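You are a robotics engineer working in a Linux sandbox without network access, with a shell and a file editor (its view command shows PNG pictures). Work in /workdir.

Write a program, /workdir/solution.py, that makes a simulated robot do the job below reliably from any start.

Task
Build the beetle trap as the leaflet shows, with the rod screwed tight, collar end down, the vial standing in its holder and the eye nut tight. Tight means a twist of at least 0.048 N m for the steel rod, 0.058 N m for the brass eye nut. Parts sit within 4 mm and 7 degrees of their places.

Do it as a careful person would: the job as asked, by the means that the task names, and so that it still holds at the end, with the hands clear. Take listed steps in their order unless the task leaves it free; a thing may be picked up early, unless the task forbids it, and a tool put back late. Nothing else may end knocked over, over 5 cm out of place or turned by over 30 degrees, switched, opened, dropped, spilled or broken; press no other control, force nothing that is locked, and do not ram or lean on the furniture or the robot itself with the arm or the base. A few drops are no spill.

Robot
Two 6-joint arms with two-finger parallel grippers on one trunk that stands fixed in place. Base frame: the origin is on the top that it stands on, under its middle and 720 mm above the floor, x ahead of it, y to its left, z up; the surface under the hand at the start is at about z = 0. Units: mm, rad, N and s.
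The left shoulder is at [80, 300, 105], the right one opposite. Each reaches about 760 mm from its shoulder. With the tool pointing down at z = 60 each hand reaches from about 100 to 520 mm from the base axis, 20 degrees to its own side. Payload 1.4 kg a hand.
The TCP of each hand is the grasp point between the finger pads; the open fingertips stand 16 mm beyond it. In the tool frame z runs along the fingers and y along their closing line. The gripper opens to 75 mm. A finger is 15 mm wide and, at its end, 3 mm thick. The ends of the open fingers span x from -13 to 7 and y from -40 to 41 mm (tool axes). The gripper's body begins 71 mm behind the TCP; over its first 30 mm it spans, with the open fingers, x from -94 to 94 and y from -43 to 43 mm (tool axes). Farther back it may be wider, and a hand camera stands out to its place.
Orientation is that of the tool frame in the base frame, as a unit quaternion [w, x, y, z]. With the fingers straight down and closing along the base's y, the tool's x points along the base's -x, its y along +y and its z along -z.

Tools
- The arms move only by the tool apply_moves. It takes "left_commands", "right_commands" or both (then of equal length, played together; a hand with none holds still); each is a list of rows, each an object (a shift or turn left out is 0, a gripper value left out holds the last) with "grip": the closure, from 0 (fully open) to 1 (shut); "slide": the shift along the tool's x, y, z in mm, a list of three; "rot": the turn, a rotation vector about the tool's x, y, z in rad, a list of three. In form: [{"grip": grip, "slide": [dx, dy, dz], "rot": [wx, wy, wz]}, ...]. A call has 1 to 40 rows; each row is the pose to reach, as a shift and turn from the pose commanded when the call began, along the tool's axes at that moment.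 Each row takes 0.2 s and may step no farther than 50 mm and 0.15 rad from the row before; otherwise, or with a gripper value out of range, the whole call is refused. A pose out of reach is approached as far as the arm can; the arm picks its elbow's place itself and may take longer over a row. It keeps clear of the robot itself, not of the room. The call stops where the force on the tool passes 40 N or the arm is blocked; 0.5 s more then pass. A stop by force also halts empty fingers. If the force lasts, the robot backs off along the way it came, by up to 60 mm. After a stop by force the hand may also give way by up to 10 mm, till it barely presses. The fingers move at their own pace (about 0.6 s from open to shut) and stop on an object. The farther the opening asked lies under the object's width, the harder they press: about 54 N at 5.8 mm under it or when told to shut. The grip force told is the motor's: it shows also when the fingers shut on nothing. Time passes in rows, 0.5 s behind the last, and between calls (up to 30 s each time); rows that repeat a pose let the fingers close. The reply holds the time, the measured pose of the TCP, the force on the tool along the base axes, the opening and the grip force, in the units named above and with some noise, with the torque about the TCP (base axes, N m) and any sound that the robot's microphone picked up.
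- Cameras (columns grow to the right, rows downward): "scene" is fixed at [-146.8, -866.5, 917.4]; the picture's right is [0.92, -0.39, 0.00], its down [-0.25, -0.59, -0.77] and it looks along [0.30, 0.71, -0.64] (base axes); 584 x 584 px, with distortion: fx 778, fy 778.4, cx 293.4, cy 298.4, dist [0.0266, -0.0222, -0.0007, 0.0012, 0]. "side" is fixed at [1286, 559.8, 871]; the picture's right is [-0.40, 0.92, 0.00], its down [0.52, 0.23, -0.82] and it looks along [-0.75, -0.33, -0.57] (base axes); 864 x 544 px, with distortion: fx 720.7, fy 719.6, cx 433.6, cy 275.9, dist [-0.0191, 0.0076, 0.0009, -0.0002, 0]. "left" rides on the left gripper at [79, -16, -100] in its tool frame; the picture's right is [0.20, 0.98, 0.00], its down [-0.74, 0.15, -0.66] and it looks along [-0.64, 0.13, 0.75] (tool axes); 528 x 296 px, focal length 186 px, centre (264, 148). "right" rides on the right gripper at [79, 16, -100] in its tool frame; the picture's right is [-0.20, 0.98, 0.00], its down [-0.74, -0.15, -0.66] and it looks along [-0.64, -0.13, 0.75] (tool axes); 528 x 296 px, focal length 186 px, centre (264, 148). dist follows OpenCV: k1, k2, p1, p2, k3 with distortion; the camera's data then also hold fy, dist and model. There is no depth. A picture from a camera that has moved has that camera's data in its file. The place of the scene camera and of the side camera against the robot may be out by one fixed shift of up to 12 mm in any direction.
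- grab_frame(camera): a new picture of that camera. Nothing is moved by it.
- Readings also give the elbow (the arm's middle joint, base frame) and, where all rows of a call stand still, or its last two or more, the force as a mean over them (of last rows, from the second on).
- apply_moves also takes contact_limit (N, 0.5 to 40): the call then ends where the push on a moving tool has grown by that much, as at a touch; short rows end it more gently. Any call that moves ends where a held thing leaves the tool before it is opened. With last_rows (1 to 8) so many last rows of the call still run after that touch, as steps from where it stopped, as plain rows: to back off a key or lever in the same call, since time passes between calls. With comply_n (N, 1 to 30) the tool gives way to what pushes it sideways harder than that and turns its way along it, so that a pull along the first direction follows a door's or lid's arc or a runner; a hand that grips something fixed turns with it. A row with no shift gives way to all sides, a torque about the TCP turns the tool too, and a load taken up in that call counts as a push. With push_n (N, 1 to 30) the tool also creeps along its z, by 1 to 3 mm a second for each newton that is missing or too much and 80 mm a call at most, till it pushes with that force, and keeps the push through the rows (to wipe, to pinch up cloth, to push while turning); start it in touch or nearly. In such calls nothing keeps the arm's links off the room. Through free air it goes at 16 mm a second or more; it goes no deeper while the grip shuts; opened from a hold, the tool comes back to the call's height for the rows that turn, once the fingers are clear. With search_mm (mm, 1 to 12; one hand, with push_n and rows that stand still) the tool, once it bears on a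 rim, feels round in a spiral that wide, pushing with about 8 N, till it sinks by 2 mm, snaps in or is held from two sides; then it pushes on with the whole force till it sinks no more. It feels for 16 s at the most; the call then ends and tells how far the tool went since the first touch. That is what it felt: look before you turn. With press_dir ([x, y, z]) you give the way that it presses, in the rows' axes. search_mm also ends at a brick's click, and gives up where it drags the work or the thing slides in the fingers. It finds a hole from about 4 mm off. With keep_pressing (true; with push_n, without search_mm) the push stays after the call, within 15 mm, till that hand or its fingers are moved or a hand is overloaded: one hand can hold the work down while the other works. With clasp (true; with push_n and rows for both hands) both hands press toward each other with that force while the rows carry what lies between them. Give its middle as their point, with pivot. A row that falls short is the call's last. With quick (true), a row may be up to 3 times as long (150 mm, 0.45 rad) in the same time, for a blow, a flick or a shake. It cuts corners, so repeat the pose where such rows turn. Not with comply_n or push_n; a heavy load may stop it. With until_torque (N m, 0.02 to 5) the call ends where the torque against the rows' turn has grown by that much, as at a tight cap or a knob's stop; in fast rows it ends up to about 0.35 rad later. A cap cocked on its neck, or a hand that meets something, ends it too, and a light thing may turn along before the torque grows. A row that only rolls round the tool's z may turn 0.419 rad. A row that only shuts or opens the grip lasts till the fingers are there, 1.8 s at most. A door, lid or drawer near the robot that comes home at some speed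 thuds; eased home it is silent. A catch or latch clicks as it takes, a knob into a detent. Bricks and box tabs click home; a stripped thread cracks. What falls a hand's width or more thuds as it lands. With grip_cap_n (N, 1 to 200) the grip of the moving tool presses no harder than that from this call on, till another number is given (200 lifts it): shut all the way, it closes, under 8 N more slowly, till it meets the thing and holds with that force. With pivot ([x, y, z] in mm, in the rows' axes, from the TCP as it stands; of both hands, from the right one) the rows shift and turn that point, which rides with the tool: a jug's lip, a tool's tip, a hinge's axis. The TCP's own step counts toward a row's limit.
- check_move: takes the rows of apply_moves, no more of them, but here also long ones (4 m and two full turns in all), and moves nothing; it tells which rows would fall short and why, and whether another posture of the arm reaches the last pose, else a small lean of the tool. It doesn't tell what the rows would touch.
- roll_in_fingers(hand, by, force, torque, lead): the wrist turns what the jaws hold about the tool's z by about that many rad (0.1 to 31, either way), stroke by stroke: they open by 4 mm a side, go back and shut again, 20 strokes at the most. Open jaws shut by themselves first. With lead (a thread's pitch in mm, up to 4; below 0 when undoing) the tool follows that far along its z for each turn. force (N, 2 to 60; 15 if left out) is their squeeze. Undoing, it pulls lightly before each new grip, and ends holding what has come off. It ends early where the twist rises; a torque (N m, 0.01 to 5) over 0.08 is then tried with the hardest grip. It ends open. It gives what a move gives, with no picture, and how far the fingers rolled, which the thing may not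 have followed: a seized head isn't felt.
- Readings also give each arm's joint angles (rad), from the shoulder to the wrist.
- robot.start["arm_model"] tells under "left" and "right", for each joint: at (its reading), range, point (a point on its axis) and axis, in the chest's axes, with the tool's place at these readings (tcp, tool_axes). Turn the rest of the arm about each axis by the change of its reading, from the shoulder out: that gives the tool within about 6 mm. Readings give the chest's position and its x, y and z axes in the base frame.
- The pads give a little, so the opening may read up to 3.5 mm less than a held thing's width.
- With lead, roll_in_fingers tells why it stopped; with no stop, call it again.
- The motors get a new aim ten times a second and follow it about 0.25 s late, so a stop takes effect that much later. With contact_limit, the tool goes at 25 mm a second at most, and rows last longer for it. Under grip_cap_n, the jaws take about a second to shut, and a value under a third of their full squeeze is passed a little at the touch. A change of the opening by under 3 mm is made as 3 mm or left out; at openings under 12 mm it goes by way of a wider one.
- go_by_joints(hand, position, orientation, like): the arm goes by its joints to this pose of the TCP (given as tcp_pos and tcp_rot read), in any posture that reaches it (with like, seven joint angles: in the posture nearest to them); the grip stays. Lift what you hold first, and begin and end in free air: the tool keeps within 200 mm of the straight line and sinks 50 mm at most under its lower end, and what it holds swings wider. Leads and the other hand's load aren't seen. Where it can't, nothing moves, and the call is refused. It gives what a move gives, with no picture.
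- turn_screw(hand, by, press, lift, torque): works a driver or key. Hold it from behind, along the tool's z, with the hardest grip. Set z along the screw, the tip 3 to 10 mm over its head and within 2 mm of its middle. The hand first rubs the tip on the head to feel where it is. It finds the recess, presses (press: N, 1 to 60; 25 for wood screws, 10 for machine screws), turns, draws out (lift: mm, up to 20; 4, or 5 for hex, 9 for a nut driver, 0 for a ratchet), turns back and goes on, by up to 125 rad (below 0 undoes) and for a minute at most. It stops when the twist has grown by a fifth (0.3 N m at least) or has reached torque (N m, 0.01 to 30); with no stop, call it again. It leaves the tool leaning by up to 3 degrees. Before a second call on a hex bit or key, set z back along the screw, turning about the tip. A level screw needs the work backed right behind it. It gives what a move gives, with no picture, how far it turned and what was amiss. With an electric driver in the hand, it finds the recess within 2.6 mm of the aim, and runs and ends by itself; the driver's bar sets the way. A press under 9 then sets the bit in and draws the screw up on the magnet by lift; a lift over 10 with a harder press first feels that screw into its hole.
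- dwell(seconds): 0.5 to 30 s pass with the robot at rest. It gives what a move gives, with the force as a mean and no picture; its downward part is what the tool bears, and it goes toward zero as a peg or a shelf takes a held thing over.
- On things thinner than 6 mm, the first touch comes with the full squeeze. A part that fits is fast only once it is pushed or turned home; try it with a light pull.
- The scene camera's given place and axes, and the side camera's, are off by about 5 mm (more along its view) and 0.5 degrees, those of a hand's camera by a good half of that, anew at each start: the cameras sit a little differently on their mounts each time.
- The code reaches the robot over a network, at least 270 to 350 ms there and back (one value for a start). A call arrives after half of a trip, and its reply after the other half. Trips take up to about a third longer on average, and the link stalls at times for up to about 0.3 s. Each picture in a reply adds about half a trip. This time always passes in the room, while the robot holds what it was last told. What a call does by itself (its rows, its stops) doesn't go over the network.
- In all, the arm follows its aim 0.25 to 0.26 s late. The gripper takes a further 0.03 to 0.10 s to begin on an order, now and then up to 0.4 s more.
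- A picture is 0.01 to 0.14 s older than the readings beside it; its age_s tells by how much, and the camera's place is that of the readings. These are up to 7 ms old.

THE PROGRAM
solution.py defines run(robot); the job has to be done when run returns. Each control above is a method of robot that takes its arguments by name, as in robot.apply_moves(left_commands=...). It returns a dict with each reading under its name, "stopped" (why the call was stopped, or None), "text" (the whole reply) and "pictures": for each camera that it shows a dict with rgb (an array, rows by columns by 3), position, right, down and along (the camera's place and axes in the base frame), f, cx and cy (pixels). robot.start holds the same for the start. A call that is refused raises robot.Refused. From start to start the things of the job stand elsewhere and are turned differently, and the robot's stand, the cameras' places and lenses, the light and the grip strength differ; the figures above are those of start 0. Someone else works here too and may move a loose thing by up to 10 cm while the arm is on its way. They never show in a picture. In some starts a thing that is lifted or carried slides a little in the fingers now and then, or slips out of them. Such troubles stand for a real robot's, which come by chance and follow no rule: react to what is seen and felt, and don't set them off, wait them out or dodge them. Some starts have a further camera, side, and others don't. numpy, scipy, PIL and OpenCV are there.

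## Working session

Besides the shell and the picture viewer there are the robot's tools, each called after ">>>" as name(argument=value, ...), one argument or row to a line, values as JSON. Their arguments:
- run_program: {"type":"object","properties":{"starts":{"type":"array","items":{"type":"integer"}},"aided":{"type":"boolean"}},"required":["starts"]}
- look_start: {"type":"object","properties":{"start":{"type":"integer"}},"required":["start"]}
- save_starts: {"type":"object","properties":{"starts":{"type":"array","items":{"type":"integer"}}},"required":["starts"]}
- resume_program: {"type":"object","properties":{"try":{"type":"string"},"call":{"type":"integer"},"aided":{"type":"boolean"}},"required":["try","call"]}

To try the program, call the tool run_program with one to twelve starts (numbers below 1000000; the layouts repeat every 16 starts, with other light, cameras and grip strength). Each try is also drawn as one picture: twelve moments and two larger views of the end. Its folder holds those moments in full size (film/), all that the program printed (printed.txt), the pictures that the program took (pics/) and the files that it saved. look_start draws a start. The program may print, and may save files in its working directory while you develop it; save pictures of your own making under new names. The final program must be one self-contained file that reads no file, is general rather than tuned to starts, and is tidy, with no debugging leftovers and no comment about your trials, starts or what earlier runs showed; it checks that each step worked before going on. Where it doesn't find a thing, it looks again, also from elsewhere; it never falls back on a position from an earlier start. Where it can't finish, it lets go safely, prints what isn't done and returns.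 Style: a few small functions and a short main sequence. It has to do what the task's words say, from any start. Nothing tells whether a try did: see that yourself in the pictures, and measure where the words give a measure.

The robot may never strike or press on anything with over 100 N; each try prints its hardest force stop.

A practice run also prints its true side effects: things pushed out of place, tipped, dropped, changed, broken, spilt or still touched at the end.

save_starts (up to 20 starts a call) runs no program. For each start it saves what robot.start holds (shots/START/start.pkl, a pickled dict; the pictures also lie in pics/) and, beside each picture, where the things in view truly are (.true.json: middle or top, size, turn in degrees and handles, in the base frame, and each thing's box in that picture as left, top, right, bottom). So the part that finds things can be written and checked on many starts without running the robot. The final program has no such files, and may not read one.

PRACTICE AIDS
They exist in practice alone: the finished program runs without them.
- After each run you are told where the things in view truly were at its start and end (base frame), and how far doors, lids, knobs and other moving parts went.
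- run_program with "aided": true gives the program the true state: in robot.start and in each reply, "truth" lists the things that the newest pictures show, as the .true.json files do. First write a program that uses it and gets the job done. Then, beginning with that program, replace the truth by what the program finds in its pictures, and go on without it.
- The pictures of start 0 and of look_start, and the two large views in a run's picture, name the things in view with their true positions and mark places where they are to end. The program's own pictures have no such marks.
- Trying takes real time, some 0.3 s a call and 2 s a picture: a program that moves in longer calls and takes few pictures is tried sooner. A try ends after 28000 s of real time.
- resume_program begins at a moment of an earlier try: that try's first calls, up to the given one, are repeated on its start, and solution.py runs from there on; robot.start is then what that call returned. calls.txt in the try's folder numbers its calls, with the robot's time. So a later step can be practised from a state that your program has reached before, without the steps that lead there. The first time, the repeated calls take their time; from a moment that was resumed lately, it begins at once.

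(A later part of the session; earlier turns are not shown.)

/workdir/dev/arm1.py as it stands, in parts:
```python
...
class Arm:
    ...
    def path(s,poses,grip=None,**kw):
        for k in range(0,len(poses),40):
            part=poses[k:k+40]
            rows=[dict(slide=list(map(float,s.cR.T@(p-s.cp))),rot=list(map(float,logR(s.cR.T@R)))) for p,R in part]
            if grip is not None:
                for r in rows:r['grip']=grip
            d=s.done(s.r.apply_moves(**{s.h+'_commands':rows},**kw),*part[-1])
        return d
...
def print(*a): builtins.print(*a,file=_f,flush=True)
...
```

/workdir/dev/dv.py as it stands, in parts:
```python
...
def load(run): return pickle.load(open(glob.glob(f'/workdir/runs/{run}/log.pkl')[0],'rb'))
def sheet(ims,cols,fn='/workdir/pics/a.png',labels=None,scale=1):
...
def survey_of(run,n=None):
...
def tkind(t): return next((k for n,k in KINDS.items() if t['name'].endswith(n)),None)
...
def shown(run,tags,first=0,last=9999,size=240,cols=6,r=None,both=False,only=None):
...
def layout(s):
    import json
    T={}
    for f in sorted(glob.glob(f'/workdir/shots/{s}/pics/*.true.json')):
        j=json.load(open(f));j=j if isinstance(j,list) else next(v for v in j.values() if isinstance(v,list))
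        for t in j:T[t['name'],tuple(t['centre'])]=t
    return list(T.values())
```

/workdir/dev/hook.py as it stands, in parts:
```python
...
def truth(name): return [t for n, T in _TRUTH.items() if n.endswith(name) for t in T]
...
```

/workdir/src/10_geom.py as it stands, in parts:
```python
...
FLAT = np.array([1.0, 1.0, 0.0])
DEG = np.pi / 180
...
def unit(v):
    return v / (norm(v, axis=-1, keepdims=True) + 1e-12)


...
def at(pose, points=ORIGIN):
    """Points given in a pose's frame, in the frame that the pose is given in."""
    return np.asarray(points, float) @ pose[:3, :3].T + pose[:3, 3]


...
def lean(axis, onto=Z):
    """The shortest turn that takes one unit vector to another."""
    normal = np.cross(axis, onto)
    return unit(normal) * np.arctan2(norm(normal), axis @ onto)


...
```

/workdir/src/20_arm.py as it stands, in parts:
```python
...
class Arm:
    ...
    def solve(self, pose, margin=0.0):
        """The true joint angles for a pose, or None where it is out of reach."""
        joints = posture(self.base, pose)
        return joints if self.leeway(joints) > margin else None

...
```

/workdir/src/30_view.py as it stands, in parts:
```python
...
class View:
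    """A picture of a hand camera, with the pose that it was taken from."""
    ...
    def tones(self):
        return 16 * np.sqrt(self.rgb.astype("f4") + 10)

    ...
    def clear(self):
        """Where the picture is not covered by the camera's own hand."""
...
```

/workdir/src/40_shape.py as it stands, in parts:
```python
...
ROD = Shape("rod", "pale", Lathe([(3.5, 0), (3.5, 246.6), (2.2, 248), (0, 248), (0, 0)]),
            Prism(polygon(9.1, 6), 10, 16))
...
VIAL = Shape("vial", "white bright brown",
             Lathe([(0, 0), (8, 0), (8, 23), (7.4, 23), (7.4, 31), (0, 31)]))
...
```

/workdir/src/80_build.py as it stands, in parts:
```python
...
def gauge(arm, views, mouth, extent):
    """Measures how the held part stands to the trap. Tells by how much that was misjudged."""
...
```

```bash
cd /workdir; ls shots; ./py - <<'E'
from dv import *
for s in range(16):
    try: L=layout(s)
    except Exception as e: print(s,e); continue
    oth=[t for t in L if tkind(t) is None]
    print(s,[(t['name'],t['centre'],t.get('size')) for t in oth], 'miny', min((t['centre'][1],t['centre'][0],t['name']) for t in L if tkind(t)))
E
```

```text
0
1
10
11
12
13
14
15
16
17
18
19
2
21
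22
25
3
4
5
6
7
8
9
900001
0 [('funnel board', [365.0, 360.0, 15.0], [240.0, 310.0, 30.0]), ('roof board', [365.0, -130.0, 15.0], [240.0, 310.0, 30.0]), ('beetle trap leaflet', [616.0, 115.0, 133.0], [420.0, 193.0, 265.0])] miny (-285.0, 310.0, 'black spacer')
1 [('funnel board', [365.0, 260.0, 15.0], [240.0, 310.0, 30.0]), ('roof board', [365.0, -230.0, 15.0], [240.0, 310.0, 30.0]), ('beetle trap leaflet', [616.0, 15.0, 133.0], [420.0, 193.0, 265.0])] miny (-397.0, 526.0, 'yellow lure holder')
2 [('funnel board', [365.0, 310.0, 15.0], [240.0, 310.0, 30.0]), ('roof board', [365.0, -180.0, 15.0], [240.0, 310.0, 30.0]), ('beetle trap leaflet', [616.0, 65.0, 133.0], [420.0, 193.0, 265.0])] miny (-330.0, 302.0, 'black spacer')
3 [('roof board', [365.0, -430.0, 15.0], [240.0, 310.0, 30.0]), ('beetle trap leaflet', [616.0, -185.0, 133.0], [420.0, 193.0, 265.0]), ('funnel board', [365.0, 60.0, 15.0], [240.0, 310.0, 30.0])] miny (-577.0, 192.0, 'brass eye nut')
4 [('funnel board', [365.0, 360.0, 15.0], [240.0, 310.0, 30.0]), ('roof board', [365.0, -130.0, 15.0], [240.0, 310.0, 30.0]), ('beetle trap leaflet', [616.0, 115.0, 133.0], [420.0, 193.0, 265.0])] miny (-280.0, 517.0, 'yellow lure holder')
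5 [('funnel board', [365.0, 310.0, 15.0], [240.0, 310.0, 30.0]), ('roof board', [365.0, -180.0, 15.0], [240.0, 310.0, 30.0]), ('beetle trap leaflet', [616.0, 65.0, 133.0], [420.0, 193.0, 265.0])] miny (-347.0, 149.0, 'black spacer')
6 [('funnel board', [365.0, 260.0, 15.0], [240.0, 310.0, 30.0]), ('roof board', [365.0, -230.0, 15.0], [240.0, 310.0, 30.0]), ('beetle trap leaflet', [616.0, 15.0, 133.0], [420.0, 193.0, 265.0])] miny (-409.0, 377.0, 'green strainer')
7 [('funnel board', [365.0, 260.0, 15.0], [240.0, 310.0, 30.0]), ('roof board', [365.0, -230.0, 15.0], [240.0, 310.0, 30.0]), ('beetle trap leaflet', [616.0, 15.0, 133.0], [420.0, 193.0, 265.0])] miny (-406.0, 506.0, 'black spacer')
8 [('roof board', [365.0, -330.0, 15.0], [240.0, 310.0, 30.0]), ('funnel board', [365.0, 160.0, 15.0], [240.0, 310.0, 30.0]), ('beetle trap leaflet', [616.0, -85.0, 133.0], [420.0, 193.0, 265.0])] miny (-484.0, 294.0, 'black spacer')
9 [('corn mill crank', [160.0, -879.0, 185.0], None), ('funnel board', [365.0, 60.0, 15.0], [240.0, 310.0, 30.0]), ('roof board', [365.0, -430.0, 15.0], [240.0, 310.0, 30.0])] miny (-617.0, 368.0, 'brass eye nut')
10 [('funnel board', [365.0, 360.0, 15.0], [240.0, 310.0, 30.0]), ('roof board', [365.0, -130.0, 15.0], [240.0, 310.0, 30.0]), ('beetle trap leaflet', [616.0, 115.0, 133.0], [420.0, 193.0, 265.0])] miny (-328.0, 260.0, 'black spacer')
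11 [('funnel board', [365.0, 360.0, 15.0], [240.0, 310.0, 30.0]), ('roof board', [365.0, -130.0, 15.0], [240.0, 310.0, 30.0]), ('beetle trap leaflet', [616.0, 115.0, 133.0], [420.0, 193.0, 265.0])] miny (-360.0, 410.0, 'yellow lure holder')
12 [('funnel board', [365.0, 360.0, 15.0], [240.0, 310.0, 30.0]), ('roof board', [365.0, -130.0, 15.0], [240.0, 310.0, 30.0]), ('beetle trap leaflet', [616.0, 115.0, 133.0], [420.0, 193.0, 265.0])] miny (-338.0, 191.0, 'green strainer')
13 [('funnel board', [365.0, 260.0, 15.0], [240.0, 310.0, 30.0]), ('roof board', [365.0, -230.0, 15.0], [240.0, 310.0, 30.0]), ('beetle trap leaflet', [616.0, 15.0, 133.0], [420.0, 193.0, 265.0])] miny (-401.0, 379.0, 'green strainer')
14 [('funnel board', [365.0, 260.0, 15.0], [240.0, 310.0, 30.0]), ('roof board', [365.0, -230.0, 15.0], [240.0, 310.0, 30.0]), ('beetle trap leaflet', [616.0, 15.0, 133.0], [420.0, 193.0, 265.0])] miny (-419.0, 354.0, 'black spacer')
15 [('funnel board', [365.0, 310.0, 15.0], [240.0, 310.0, 30.0]), ('roof board', [365.0, -180.0, 15.0], [240.0, 310.0, 30.0]), ('beetle trap leaflet', [616.0, 65.0, 133.0], [420.0, 193.0, 265.0])] miny (-396.0, 309.0, 'yellow lure holder')
```

```bash
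cd /workdir; ls shots/15/pics; grep -h "board\|leaflet" runs/031_start15/out.txt | head
```

```text
000_left.json
000_left.png
000_left.true.json
000_right.json
000_right.png
000_right.true.json
000_scene.json
000_scene.png
000_scene.true.json
000_side.json
000_side.png
000_side.true.json
[58] board [ 365.16 -179.43   -0.33] [-0.04 -0.02 -0.12] 0.5428191713616077
[58] board [365.77 310.23  -0.55] [-0.02 -0.05 -0.11] 0.6918690658601885
[58] leaflet [519.11  64.75   1.34]
```

```bash
cd /workdir; ./py - <<'E'
from dv import *
I=[cv2.imread(f'shots/{s}/pics/000_scene.png')[...,::-1] for s in (15,1,0)]
sheet(I,3)
E
```

```text
(no output)
```

View /workdir/pics/a.png

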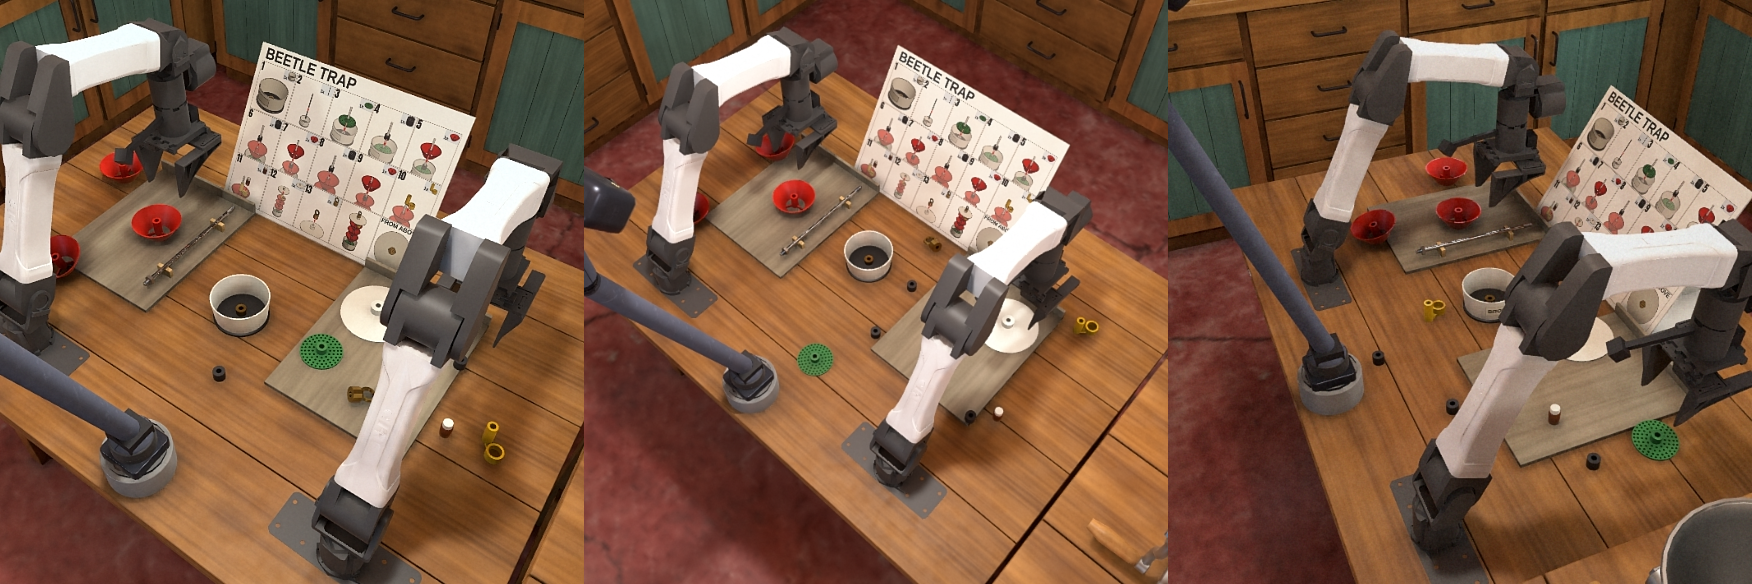

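```bash
cd /workdir; ls shots/*/pics/000_side.png | tr '\n' ' '; ./py - <<'E'
from dv import *
import os
S=[s for s in (15,9,3,8,1,0,2,5) if os.path.exists(f'shots/{s}/pics/000_side.png')][:4]
I=[cv2.imread(f'shots/{s}/pics/000_side.png')[...,::-1] for s in S]
sheet(I,2,labels=S)
E
```

```text
shots/0/pics/000_side.png shots/1/pics/000_side.png shots/10/pics/000_side.png shots/11/pics/000_side.png shots/12/pics/000_side.png shots/13/pics/000_side.png shots/14/pics/000_side.png shots/15/pics/000_side.png shots/16/pics/000_side.png shots/17/pics/000_side.png shots/18/pics/000_side.png shots/19/pics/000_side.png shots/2/pics/000_side.png shots/21/pics/000_side.png shots/22/pics/000_side.png shots/25/pics/000_side.png shots/3/pics/000_side.png shots/4/pics/000_side.png shots/5/pics/000_side.png shots/6/pics/000_side.png shots/7/pics/000_side.png shots/8/pics/000_side.png shots/9/pics/000_side.png shots/900001/pics/000_side.png 
```

View /workdir/pics/a.png

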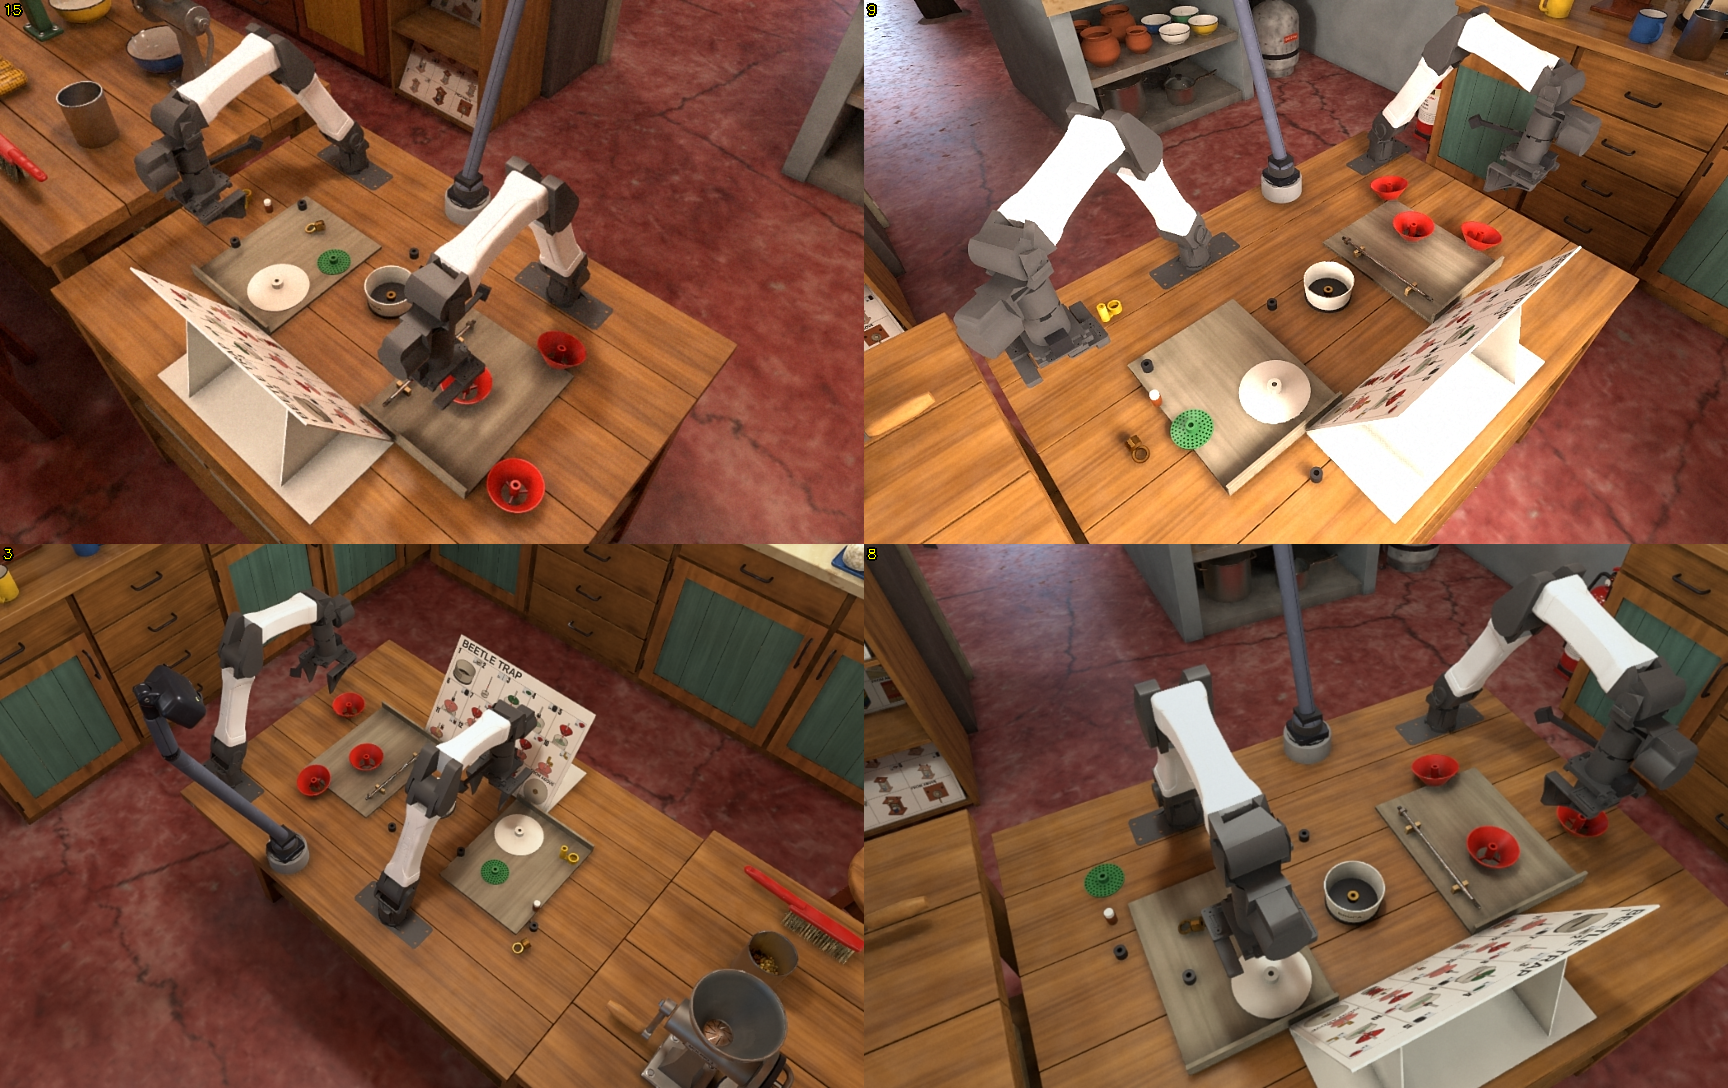

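```bash
cd /workdir; ./py - <<'E'
from dv import *
import json
def ray(s,u,v):
    j=json.load(open(f'shots/{s}/pics/000_side.json'))
    K=np.array([[j['f'],0,j['cx']],[0,j.get('fy',j['f']),j['cy']],[0,0,1]])
    x,y=cv2.undistortPoints(np.array([[[u,v]]],float),K,np.array(j.get('dist',[0]*5),float))[0,0]
    mid=np.mean([t['centre'][1] for t in layout(s) if 'board' in t['name']])
    return np.array(j['position'])-mid*Y,unit(x*np.array(j['right'])+y*np.array(j['down'])+np.array(j['along']))
def tri(R):
    A=sum(np.eye(3)-np.outer(d,d) for p,d in R);return np.linalg.solve(A,sum((np.eye(3)-np.outer(d,d))@p for p,d in R))
print(tri([ray(15,45,252),ray(3,713,287)]))
for s,u,v in((15,45,252),(3,713,287),(9,84,315),(8,86,268),(9,205,543),(8,160,543)):
    p,d=ray(s,u,v);print(s,p+d*(60-p[2])/d[2])
print('tin',tri([ray(15,80,97),ray(3,771,408)]))
print('crank',tri([ray(9,68,400),ray(3,612,460),ray(8,62,360)]), tri([ray(9,5,432),ray(3,645,482)]))
for s,u,v in((15,737,346),(15,52,286),(8,127,290),(3,181,246),(3,388,97)):
    p,d=ray(s,u,v);print('corner',s,p+d*(0-p[2])/d[2])
E
```

```text
[ 703.47 -562.94   77.73]
15 [ 695.04 -574.39   60.  ]
3 [ 726.91 -565.27   60.  ]
9 [ -78.86 -567.21   60.  ]
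8 [ -87.24 -581.56   60.  ]
9 [ 437.94 -569.31   60.  ]
8 [ 452.79 -546.01   60.  ]
tin [ 435.02 -810.06  188.3 ]
crank [ 159.11 -623.36  128.33] [ 162.93 -705.12  141.09]
corner 15 [-68.78 566.83   0.  ]
corner 15 [ 721.7  -545.51    0.  ]
corner 8 [ -60.71 -537.33    0.  ]
corner 3 [-54.75 557.03   0.  ]
corner 3 [731.02 553.23   0.  ]
```

```bash
cd /workdir; cat dev/g0.py dev/sub.py; nproc; free -g | head -2; ./py - <<'E'
from dv import *
I=[];lab=[]
for f in sorted(glob.glob('runs/03[01]_start*/log.pkl'),key=lambda f:int(f.split('start')[1].split('/')[0])):
    run=f.split('/')[1]
    arms,V=survey_of(run,28);o=[]
    for a in arms:
        g=[np.percentile(norm(v.tones[:,1:]-v.tones[:,:-1],axis=2),[25,50,90,99,99.5]) for v in V if v.arm is a]
        w=[np.percentile(norm(v.tones[:,5:]-v.tones[:,:-5],axis=2),[98]) for v in V if v.arm is a]
        o+=[np.mean(g,0).round(),np.mean(w).round(),np.mean([v.rgb.mean() for v in V if v.arm is a]).round()]
    print(run,*o)
E
```

```text
from dv import *
import dv
run='026_start1';start,L,K=load(run)
ks=[(n,t,loads(b,Fake(start))) for n,t,b in K]
OUT=[]
dv.keep=lambda tag,**k:OUT.append(k) if tag=='gauge' else None
table=None;V=[];I=[];lab=[]
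for n,(m,k,d) in enumerate(L,1):
    if table:
        if m=='grab_frame':
            if k['camera']!='scene':V.append(View(d['pictures'][k['camera']],table.arms[k['camera']=='right']))
        elif m!='check_move' and 'left_tcp_pos' in d:
            for a in table.arms:a.read(d)
            if k.get('grip_cap_n') in(22,40):
                arm=table.arms['right_commands' in k];arm.load=Part(*item);arm.hold=inv(arm.pose)@item[1];arm.hold[1,3]-=at(arm.hold,GRIPS[item[0]][0]*Z)[1]
    learn(d)
    for nn,t,x in ks:
        if nn!=n:continue
        if t=='checkpoint':table=x['table']
        if t=='take':item=x['items'][0]
        if t=='gauge':
            rod=item[0] is ROD;t0=time.time();print(n,end='')
            r=gauge(arm,V[-2:],BOSS if rod else ROD_END,60 if rod else 42);print('      ->',round(r,1),round(time.time()-t0,1),'s')
            o=OUT[-1]
            if n in(222,229,264,267,313,316,355,358,365):
                for v in o['v']:I+=[draw(v,o['items'],260,o['items']+o['others'],62,v.pixels(at(o['items'][0][1],item[0].middle)))];lab+=[n]
sheet(I,6,labels=lab)
def sub(fn,a,b):
    import glob
    fn=glob.glob(f'/workdir/src/{fn}*')[0] if fn[:2].isdigit() else fn
    s=open(fn).read();assert s.count(a)==1,(fn,a,s.count(a));open(fn,'w').write(s.replace(a,b))
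def redef(fn,new):
    """replaces the top-level function or class of that name"""
    import glob,re
    fn=glob.glob(f'/workdir/src/{fn}*')[0];s=open(fn).read();new=new.strip('\n')+'\n';head=re.match(r'(def|class) \w+',new)[0]
    m=re.search(r'^'+head+r'\b.*?(?=\n\n^\S|\Z)',s,re.S|re.M);assert m,head
    open(fn,'w').write(s[:m.start()]+new+s[m.end():])
2
               total        used        free      shared  buff/cache   available
Mem:               3           0           3           0           0           3
030_start0 [  1.   3.  20. 113. 141.] 157.0 97.0 [ 1.  3. 14. 68. 84.] 119.0 97.0
030_start2 [  1.   3.  22. 112. 140.] 156.0 87.0 [  2.   3.  19. 109. 139.] 147.0 99.0
030_start3 [ 2.  4. 16. 68. 83.] 120.0 86.0 [ 1.  3. 15. 72. 89.] 127.0 97.0
031_start4 [ 1.  2. 14. 64. 78.] 127.0 98.0 [ 2.  4. 12. 41. 50.] 105.0 116.0
030_start5 [ 1.  3. 16. 69. 84.] 128.0 103.0 [ 1.  2. 12. 53. 65.] 113.0 112.0
031_start6 [ 1.  3. 12. 44. 53.] 107.0 92.0 [ 1.  2. 12. 48. 59.] 111.0 100.0
031_start7 [ 2.  3. 13. 47. 57.] 110.0 89.0 [ 2.  3. 13. 56. 69.] 118.0 106.0
031_start8 [ 2.  4. 17. 78. 96.] 130.0 93.0 [ 1.  2. 15. 73. 90.] 134.0 113.0
031_start9 [  2.   4.  17.  81. 100.] 129.0 92.0 [  2.   3.  19. 101. 126.] 152.0 106.0
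031_start10 [ 2.  3. 12. 42. 52.] 106.0 89.0 [ 2.  3. 16. 76. 94.] 125.0 91.0
031_start11 [ 2.  4. 16. 66. 80.] 133.0 110.0 [ 2.  4. 15. 65. 80.] 121.0 97.0
031_start12 [ 2.  3. 14. 57. 69.] 120.0 89.0 [  2.   4.  17.  97. 123.] 132.0 79.0
031_start13 [  2.   3.  20.  97. 118.] 146.0 91.0 [ 2.  3. 16. 77. 93.] 128.0 91.0
031_start14 [ 2.  4. 15. 59. 72.] 119.0 92.0 [ 1.  2. 13. 54. 66.] 116.0 107.0
031_start15 [ 1.  2. 14. 62. 76.] 124.0 93.0 [ 1.  2. 10. 37. 45.] 97.0 93.0
031_start18 [ 1.  2. 14. 57. 69.] 122.0 97.0 [ 1.  3. 11. 49. 60.] 105.0 93.0
```

```bash
cd /workdir; cat > dev/b1.py <<'E'
"""b1.py variant runs... : gauge replays"""
from dv import *
import dv
var=sys.argv[1]
def crisp(t): return np.percentile(norm(t[:,1:]-t[:,:-1],axis=2),99.5)
def raw(v): return 16*np.sqrt(v.rgb.astype('f4')+10)
def sharp(t,g): return t+g*(t-cv2.GaussianBlur(t,(0,0),1.3))
G={}
def tones(v):
    c,g=G[v.side];t=raw(v)
    return t if var=='0' else t*np.float32(90/c) if var=='s' else sharp(t,np.float32(g))
View.tones=cached_property(tones);View.tones.__set_name__(View,'tones')
OUT=[]
dv.keep=lambda tag,**k:OUT.append(k) if tag=='gauge' else None
N=[]
dv.note=lambda *a:N.append(a)
R=[]
for run in sys.argv[2:]:
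    arms,V=survey_of(run,28)
    for a in arms:
        T=[raw(v) for v in V if v.arm is a];gs=np.linspace(-.6,4,10)
        cs=[np.mean([crisp(sharp(t,g)) for t in T]) for g in gs]
        G[a.side]=np.interp(0,gs,cs),np.interp(90,cs,gs)
    print(run,G)
    for n,t,b in load(run)[2]:
        if t!='gauge0':continue
        k=loads(b);table=k['table'];arm=table.arms[k['arm']=='right']
        if len(k['v'])<2:continue
        for v in k['v']:v.arm=table.arms[v.side<0]
        TRUTH.clear();TRUTH.update(k['truth'])
        try:gauge(arm,k['v'],k['mouth'],k['extent'])
        except Trouble:pass
        (sh,p),(_,seen)=OUT[-1]['items'];m=at(p,sh.middle)
        if sh is VIAL or not truth(sh.name):continue
        tm=min((np.array(t['centre']) for t in truth(sh.name)),key=lambda c:norm(c-m))
        ref=np.array(truth('cup' if sh is ROD else 'rod')[0]['centre'])*FLAT
        e=m-at(seen)-(tm-ref)
        R.append((run,n,sh.name,e,N[-1][2],norm(lean(p[:3,2]))/DEG-min(truth(sh.name),key=lambda t:norm(t['centre']-m))['tilt']))
pickle.dump(R,open(f'/tmp/b1_{var}.pkl','wb'))
E
R="031_start4 031_start14 031_start15 030_start5 031_start6 031_start7 031_start10"
(time ./py dev/b1.py s $R) > /tmp/s.log 2>&1 & (time ./py dev/b1.py u $R) 2>&1 | tail -12; wait
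```

```text
031_start4 {1: (np.float64(77.70309452460125), np.float64(0.25621396552011433)), -1: (np.float64(50.10456127269188), np.float64(1.705756684415337))}
031_start14 {1: (np.float64(71.524688396423), np.float64(0.43448068064495887)), -1: (np.float64(66.15416932368264), np.float64(0.6282105787418261))}
031_start15 {1: (np.float64(76.00020192765116), np.float64(0.3032183912638152)), -1: (np.float64(45.16887915910201), np.float64(2.189630835927573))}
030_start5 {1: (np.float64(83.74934101550262), np.float64(0.11476741062071308)), -1: (np.float64(64.63072725282188), np.float64(0.6848684382218815))}
031_start6 {1: (np.float64(53.514648769312416), np.float64(1.429551450684176)), -1: (np.float64(59.357744472877094), np.float64(0.9653987485675736))}
031_start7 {1: (np.float64(56.72273144910763), np.float64(1.1287113903238108)), -1: (np.float64(69.0716682393742), np.float64(0.5121414223128827))}
031_start10 {1: (np.float64(51.67270254526517), np.float64(1.5465519463532076)), -1: (np.float64(93.94570778874491), np.float64(-0.05677234676935153))}

real	0m48.716s
user	0m46.794s
sys	0m1.565s
```

```bash
cd /workdir; R="031_start4 031_start14 031_start15 030_start5 031_start6 031_start7 031_start10"
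./py dev/b1.py 0 $R >/dev/null; cat > dev/b1s.py <<'E'
import pickle,sys,numpy as np
np.set_printoptions(precision=2,suppress=True,linewidth=200)
D={v:pickle.load(open(f'/tmp/b1_{v}.pkl','rb')) for v in sys.argv[1:]}
for v,R in D.items():
    e=np.array([np.hypot(*r[3][:2]) for r in R]);s=np.array([r[4] for r in R])
    print(v,len(R),'err',np.percentile(e,[50,80,95,100]),'z',np.percentile([abs(r[3][2]) for r in R],[50,95]),'tilt',np.percentile([abs(r[5]) for r in R],[50,95]),'score',np.percentile(s,[0,10,50],axis=0).T.ravel())
for rs in zip(*D.values()):
    if max(np.hypot(*r[3][:2]) for r in rs)>2.5: print(*rs[0][:3],*[(r[3].round(1).tolist(),r[4].round(2).tolist()) for r in rs])
E
./py dev/b1s.py 0 s u
```

```text
0 107 err [1.02 1.74 3.48 7.19] z [0.95 1.86] tilt [0.52 2.47] score [0.42 0.49 0.59 0.4  0.5  0.67]
s 107 err [1.05 1.74 2.78 7.4 ] z [0.93 1.96] tilt [0.51 2.48] score [0.46 0.55 0.64 0.45 0.54 0.7 ]
u 107 err [1.05 1.78 3.23 7.44] z [0.96 1.95] tilt [0.53 2.9 ] score [0.48 0.57 0.64 0.48 0.55 0.68]
031_start14 219 strainer ([-4.7, -2.9, 1.4], [0.57, 0.77]) ([-4.8, -2.9, 1.4], [0.61, 0.78]) ([-4.8, -2.9, 1.7], [0.61, 0.79])
031_start14 222 strainer ([-5.0, -2.9, 1.4], [0.51, 0.73]) ([-4.9, -2.9, 1.4], [0.55, 0.75]) ([-4.8, -3.1, 1.3], [0.56, 0.76])
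031_start14 547 holder ([-7.2, -0.0, 0.9], [0.42, 0.77]) ([-7.4, 0.1, 0.9], [0.46, 0.79]) ([-7.4, -0.1, 1.6], [0.48, 0.77])
031_start14 550 holder ([-7.1, -0.8, 1.3], [0.46, 0.77]) ([-7.2, -0.7, 1.3], [0.5, 0.79]) ([-7.0, -0.6, 1.3], [0.52, 0.8])
031_start14 618 roof ([-2.7, -3.4, 0.8], [0.48, 0.58]) ([-2.8, -3.3, 0.7], [0.5, 0.6]) ([-2.7, -2.6, 0.5], [0.54, 0.61])
031_start14 646 roof ([-0.6, -1.3, 0.1], [0.52, 0.5]) ([-0.6, -1.3, 0.1], [0.57, 0.54]) ([-1.9, -2.1, 0.9], [0.61, 0.57])
031_start14 684 eye nut ([1.8, 3.2, -1.1], [0.43, 0.59]) ([1.2, 2.1, -1.2], [0.47, 0.63]) ([1.6, 2.7, -1.3], [0.48, 0.64])
030_start5 198 strainer ([-2.8, 0.8, 0.6], [0.6, 0.79]) ([-2.8, 0.7, 0.6], [0.63, 0.8]) ([-3.1, 1.1, 0.6], [0.62, 0.81])
030_start5 579 roof ([-2.4, -0.5, 0.3], [0.51, 0.63]) ([-2.4, -0.5, 0.3], [0.53, 0.64]) ([-2.6, -0.4, 0.6], [0.54, 0.66])
```

```bash
cd /workdir; W=200 ./lg 031_start14 | awk -F'[][]' '($2>=200 && $2<=262) || ($2>=505 && $2<=590)' | grep -v feel; ./py - <<'E'
from dv import *
shown('031_start14','gauge',size=300,cols=4,r=55,both=True,only=(219,222,547,550))
E
```

```text
[200] find_trap 2 0.55 [-0.61 -0.03 -0.03] off 1,-0.9,-0 t0/0
[200] ===== 3 put on the strainer t 404.4 cpu 48 15:27
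[204] inspect strainer ['left', 'left'] 0.9 [0.6 0.94] off -1,1.7,1.7 t1/0
[206] chosen strainer right 0.2 pitch 40 q [65. -18. 61. 7. -3. 6.]
[209] last look [-0.21 -4.04 -1.1] [0.57 0.95] off -1.2,-2.4,0.6 t1/0
[213] gripped 15
[219] gauge strainer [0.57 0.77] part [-1.9 -0.27 -3.79 -1.49 2.83 0.08] trap [0.69 -0.08 -0.59] off -3,-3.9,0.8 t4/3 1.8,-1,-0.6 t0/0
[222] gauge strainer [0.51 0.73] part [-0.07 0.46 -0.01 -0.37 -0.28 -0.] trap [-0.08 0.79 -0.08] off -3.3,-3.1,0.7 t1/0 1.7,-0.2,-0.7 t0/0
[241] gauge strainer [0.57 0.75] part [1.1 0.76 -0.28 0.29 -0.21 0.3] trap [-1.91 -1.45 -0.2] off -2.5,-2,0.3 t1/1 -0.2,-1.6,-0.9 t0/0
[245] gauge strainer [0.59 0.76] part [1.38 0.31 -0.52 -0. -0.23 -0.01] trap [0.01 -0.09 -0.7] off -0.8,-2.1,-0.9 t0/0 -0.2,-1.7,-1.6 t0/0
[250] sunk [-1.77 0.35 -16.51]
[252] lowered [-0.46 0.16 128.05] [0.1 1.1 0.7]
[253] reply apply_moves 489.8 {'heard': 'thud'}
[257] standing strainer [-1.18 1.22 1.95] [0.63 0.47 0.92] off -0.7,0.6,1 t0/0
[257] ===== 4 put on the first spacer t 500.1 cpu 54 15:28
[262] inspect spacer ['right', 'right'] 1.1 [0.8 0.81] off 2.2,-2.7,-2.1 t1/0
[505] standing funnel [-0.74 0.48 0.31] [0.55 0.6 0.91] off -1,1.8,0.6 t1/0
[505] ===== 10 put on the holder t 945.8 cpu 88 15:37
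[510] inspect holder ['right', 'right'] 0.77 [0.5 0.55] off 10.5,-22.2,-2.1 t2/0
[512] chosen holder right 0.7 pitch 45 q [-21. 4. 39. 13. 33. -38.]
[515] last look [1.21 1.4 -0.04] [0.46 0.44] off 11.7,-20.8,-2.2 t2/0
[519] gripped 0.8
[519] TROUBLE mount Trouble('the fingers missed the holder') [('mount', 1638), ('stack', 1644), ('fetch', 1470), ('take', 1386)]
[520] spy [([321, 2, 25], 96, 0)]
[527] find_trap 2 0.49 [-0.16 -1.22 -0.16] off 0.5,0.3,-0.2 t0/0
[532] inspect holder ['right', 'right'] 0.83 [0.53 0.89] off 1,-2.1,-2.3 t3/0
[534] chosen holder right 3 pitch 45 q [13. 21. 13. 63. -43. 102.]
[537] last look [1.53 -0.55 0.34] [0.47 0.73] off 2.5,-2.7,-1.9 t2/0
[541] gripped 14.5
[547] gauge holder [0.42 0.77] part [0.12 -1.62 0.86 0.33 -1.37 -0.88] trap [1.27 2.17 -2.43] off -5.4,2.4,-1.5 t0/1 1.8,2.4,-2.4 t0/0
[550] gauge holder [0.46 0.77] part [-0.48 -0.7 -0.27 0.8 2.44 1.16] trap [-0.44 -0.37 0.91] off -5.8,1.2,-0.2 t2/1 1.3,2.1,-1.5 t0/0
[553] sunk [-0.45 -1.41 -17.8]
[555] lowered [0.32 -0.12 0.22] [2. 1.8 2.7]
[560] standing holder [-0.12 0.43 -0.55] [0.56 0.73 0.85] off -0.8,0.8,-0.3 t1/1
[560] ===== 11 stand the vial in the holder t 1053.5 cpu 98 15:39
[565] inspect vial ['right', 'right'] 0.94 [0.64 0.65] off 1.1,-0.8,-0.3 t1/0
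[567] chosen vial left 0.5 pitch 50 q [-73. 54. -33. 19. -1. 1.]
[570] last look [-0.92 0.15 -3.06] [0.66 0.66] off 0.1,-0.7,-3.4 t1/0
[575] gripped 16.6
[582] gauge vial [0.61 0.56] part [-0.11 0.38 0.77 0.48 -0.51 0.04] trap [2.23 -1.07 -2.35] off 0.3,-1.1,-1.2 t1/1 2.1,-0.5,-2.3 t0/0
[585] gauge vial [0.6 0.55] part [-0.51 -0.22 0.43 -1.57 0.23 -0.02] trap [-0.71 0.19 0.75] off -0.4,-0.5,0.1 t1/1 1.4,-0.3,-1.6 t0/0
[589] sunk [0.67 -0.89 -10.77]
```

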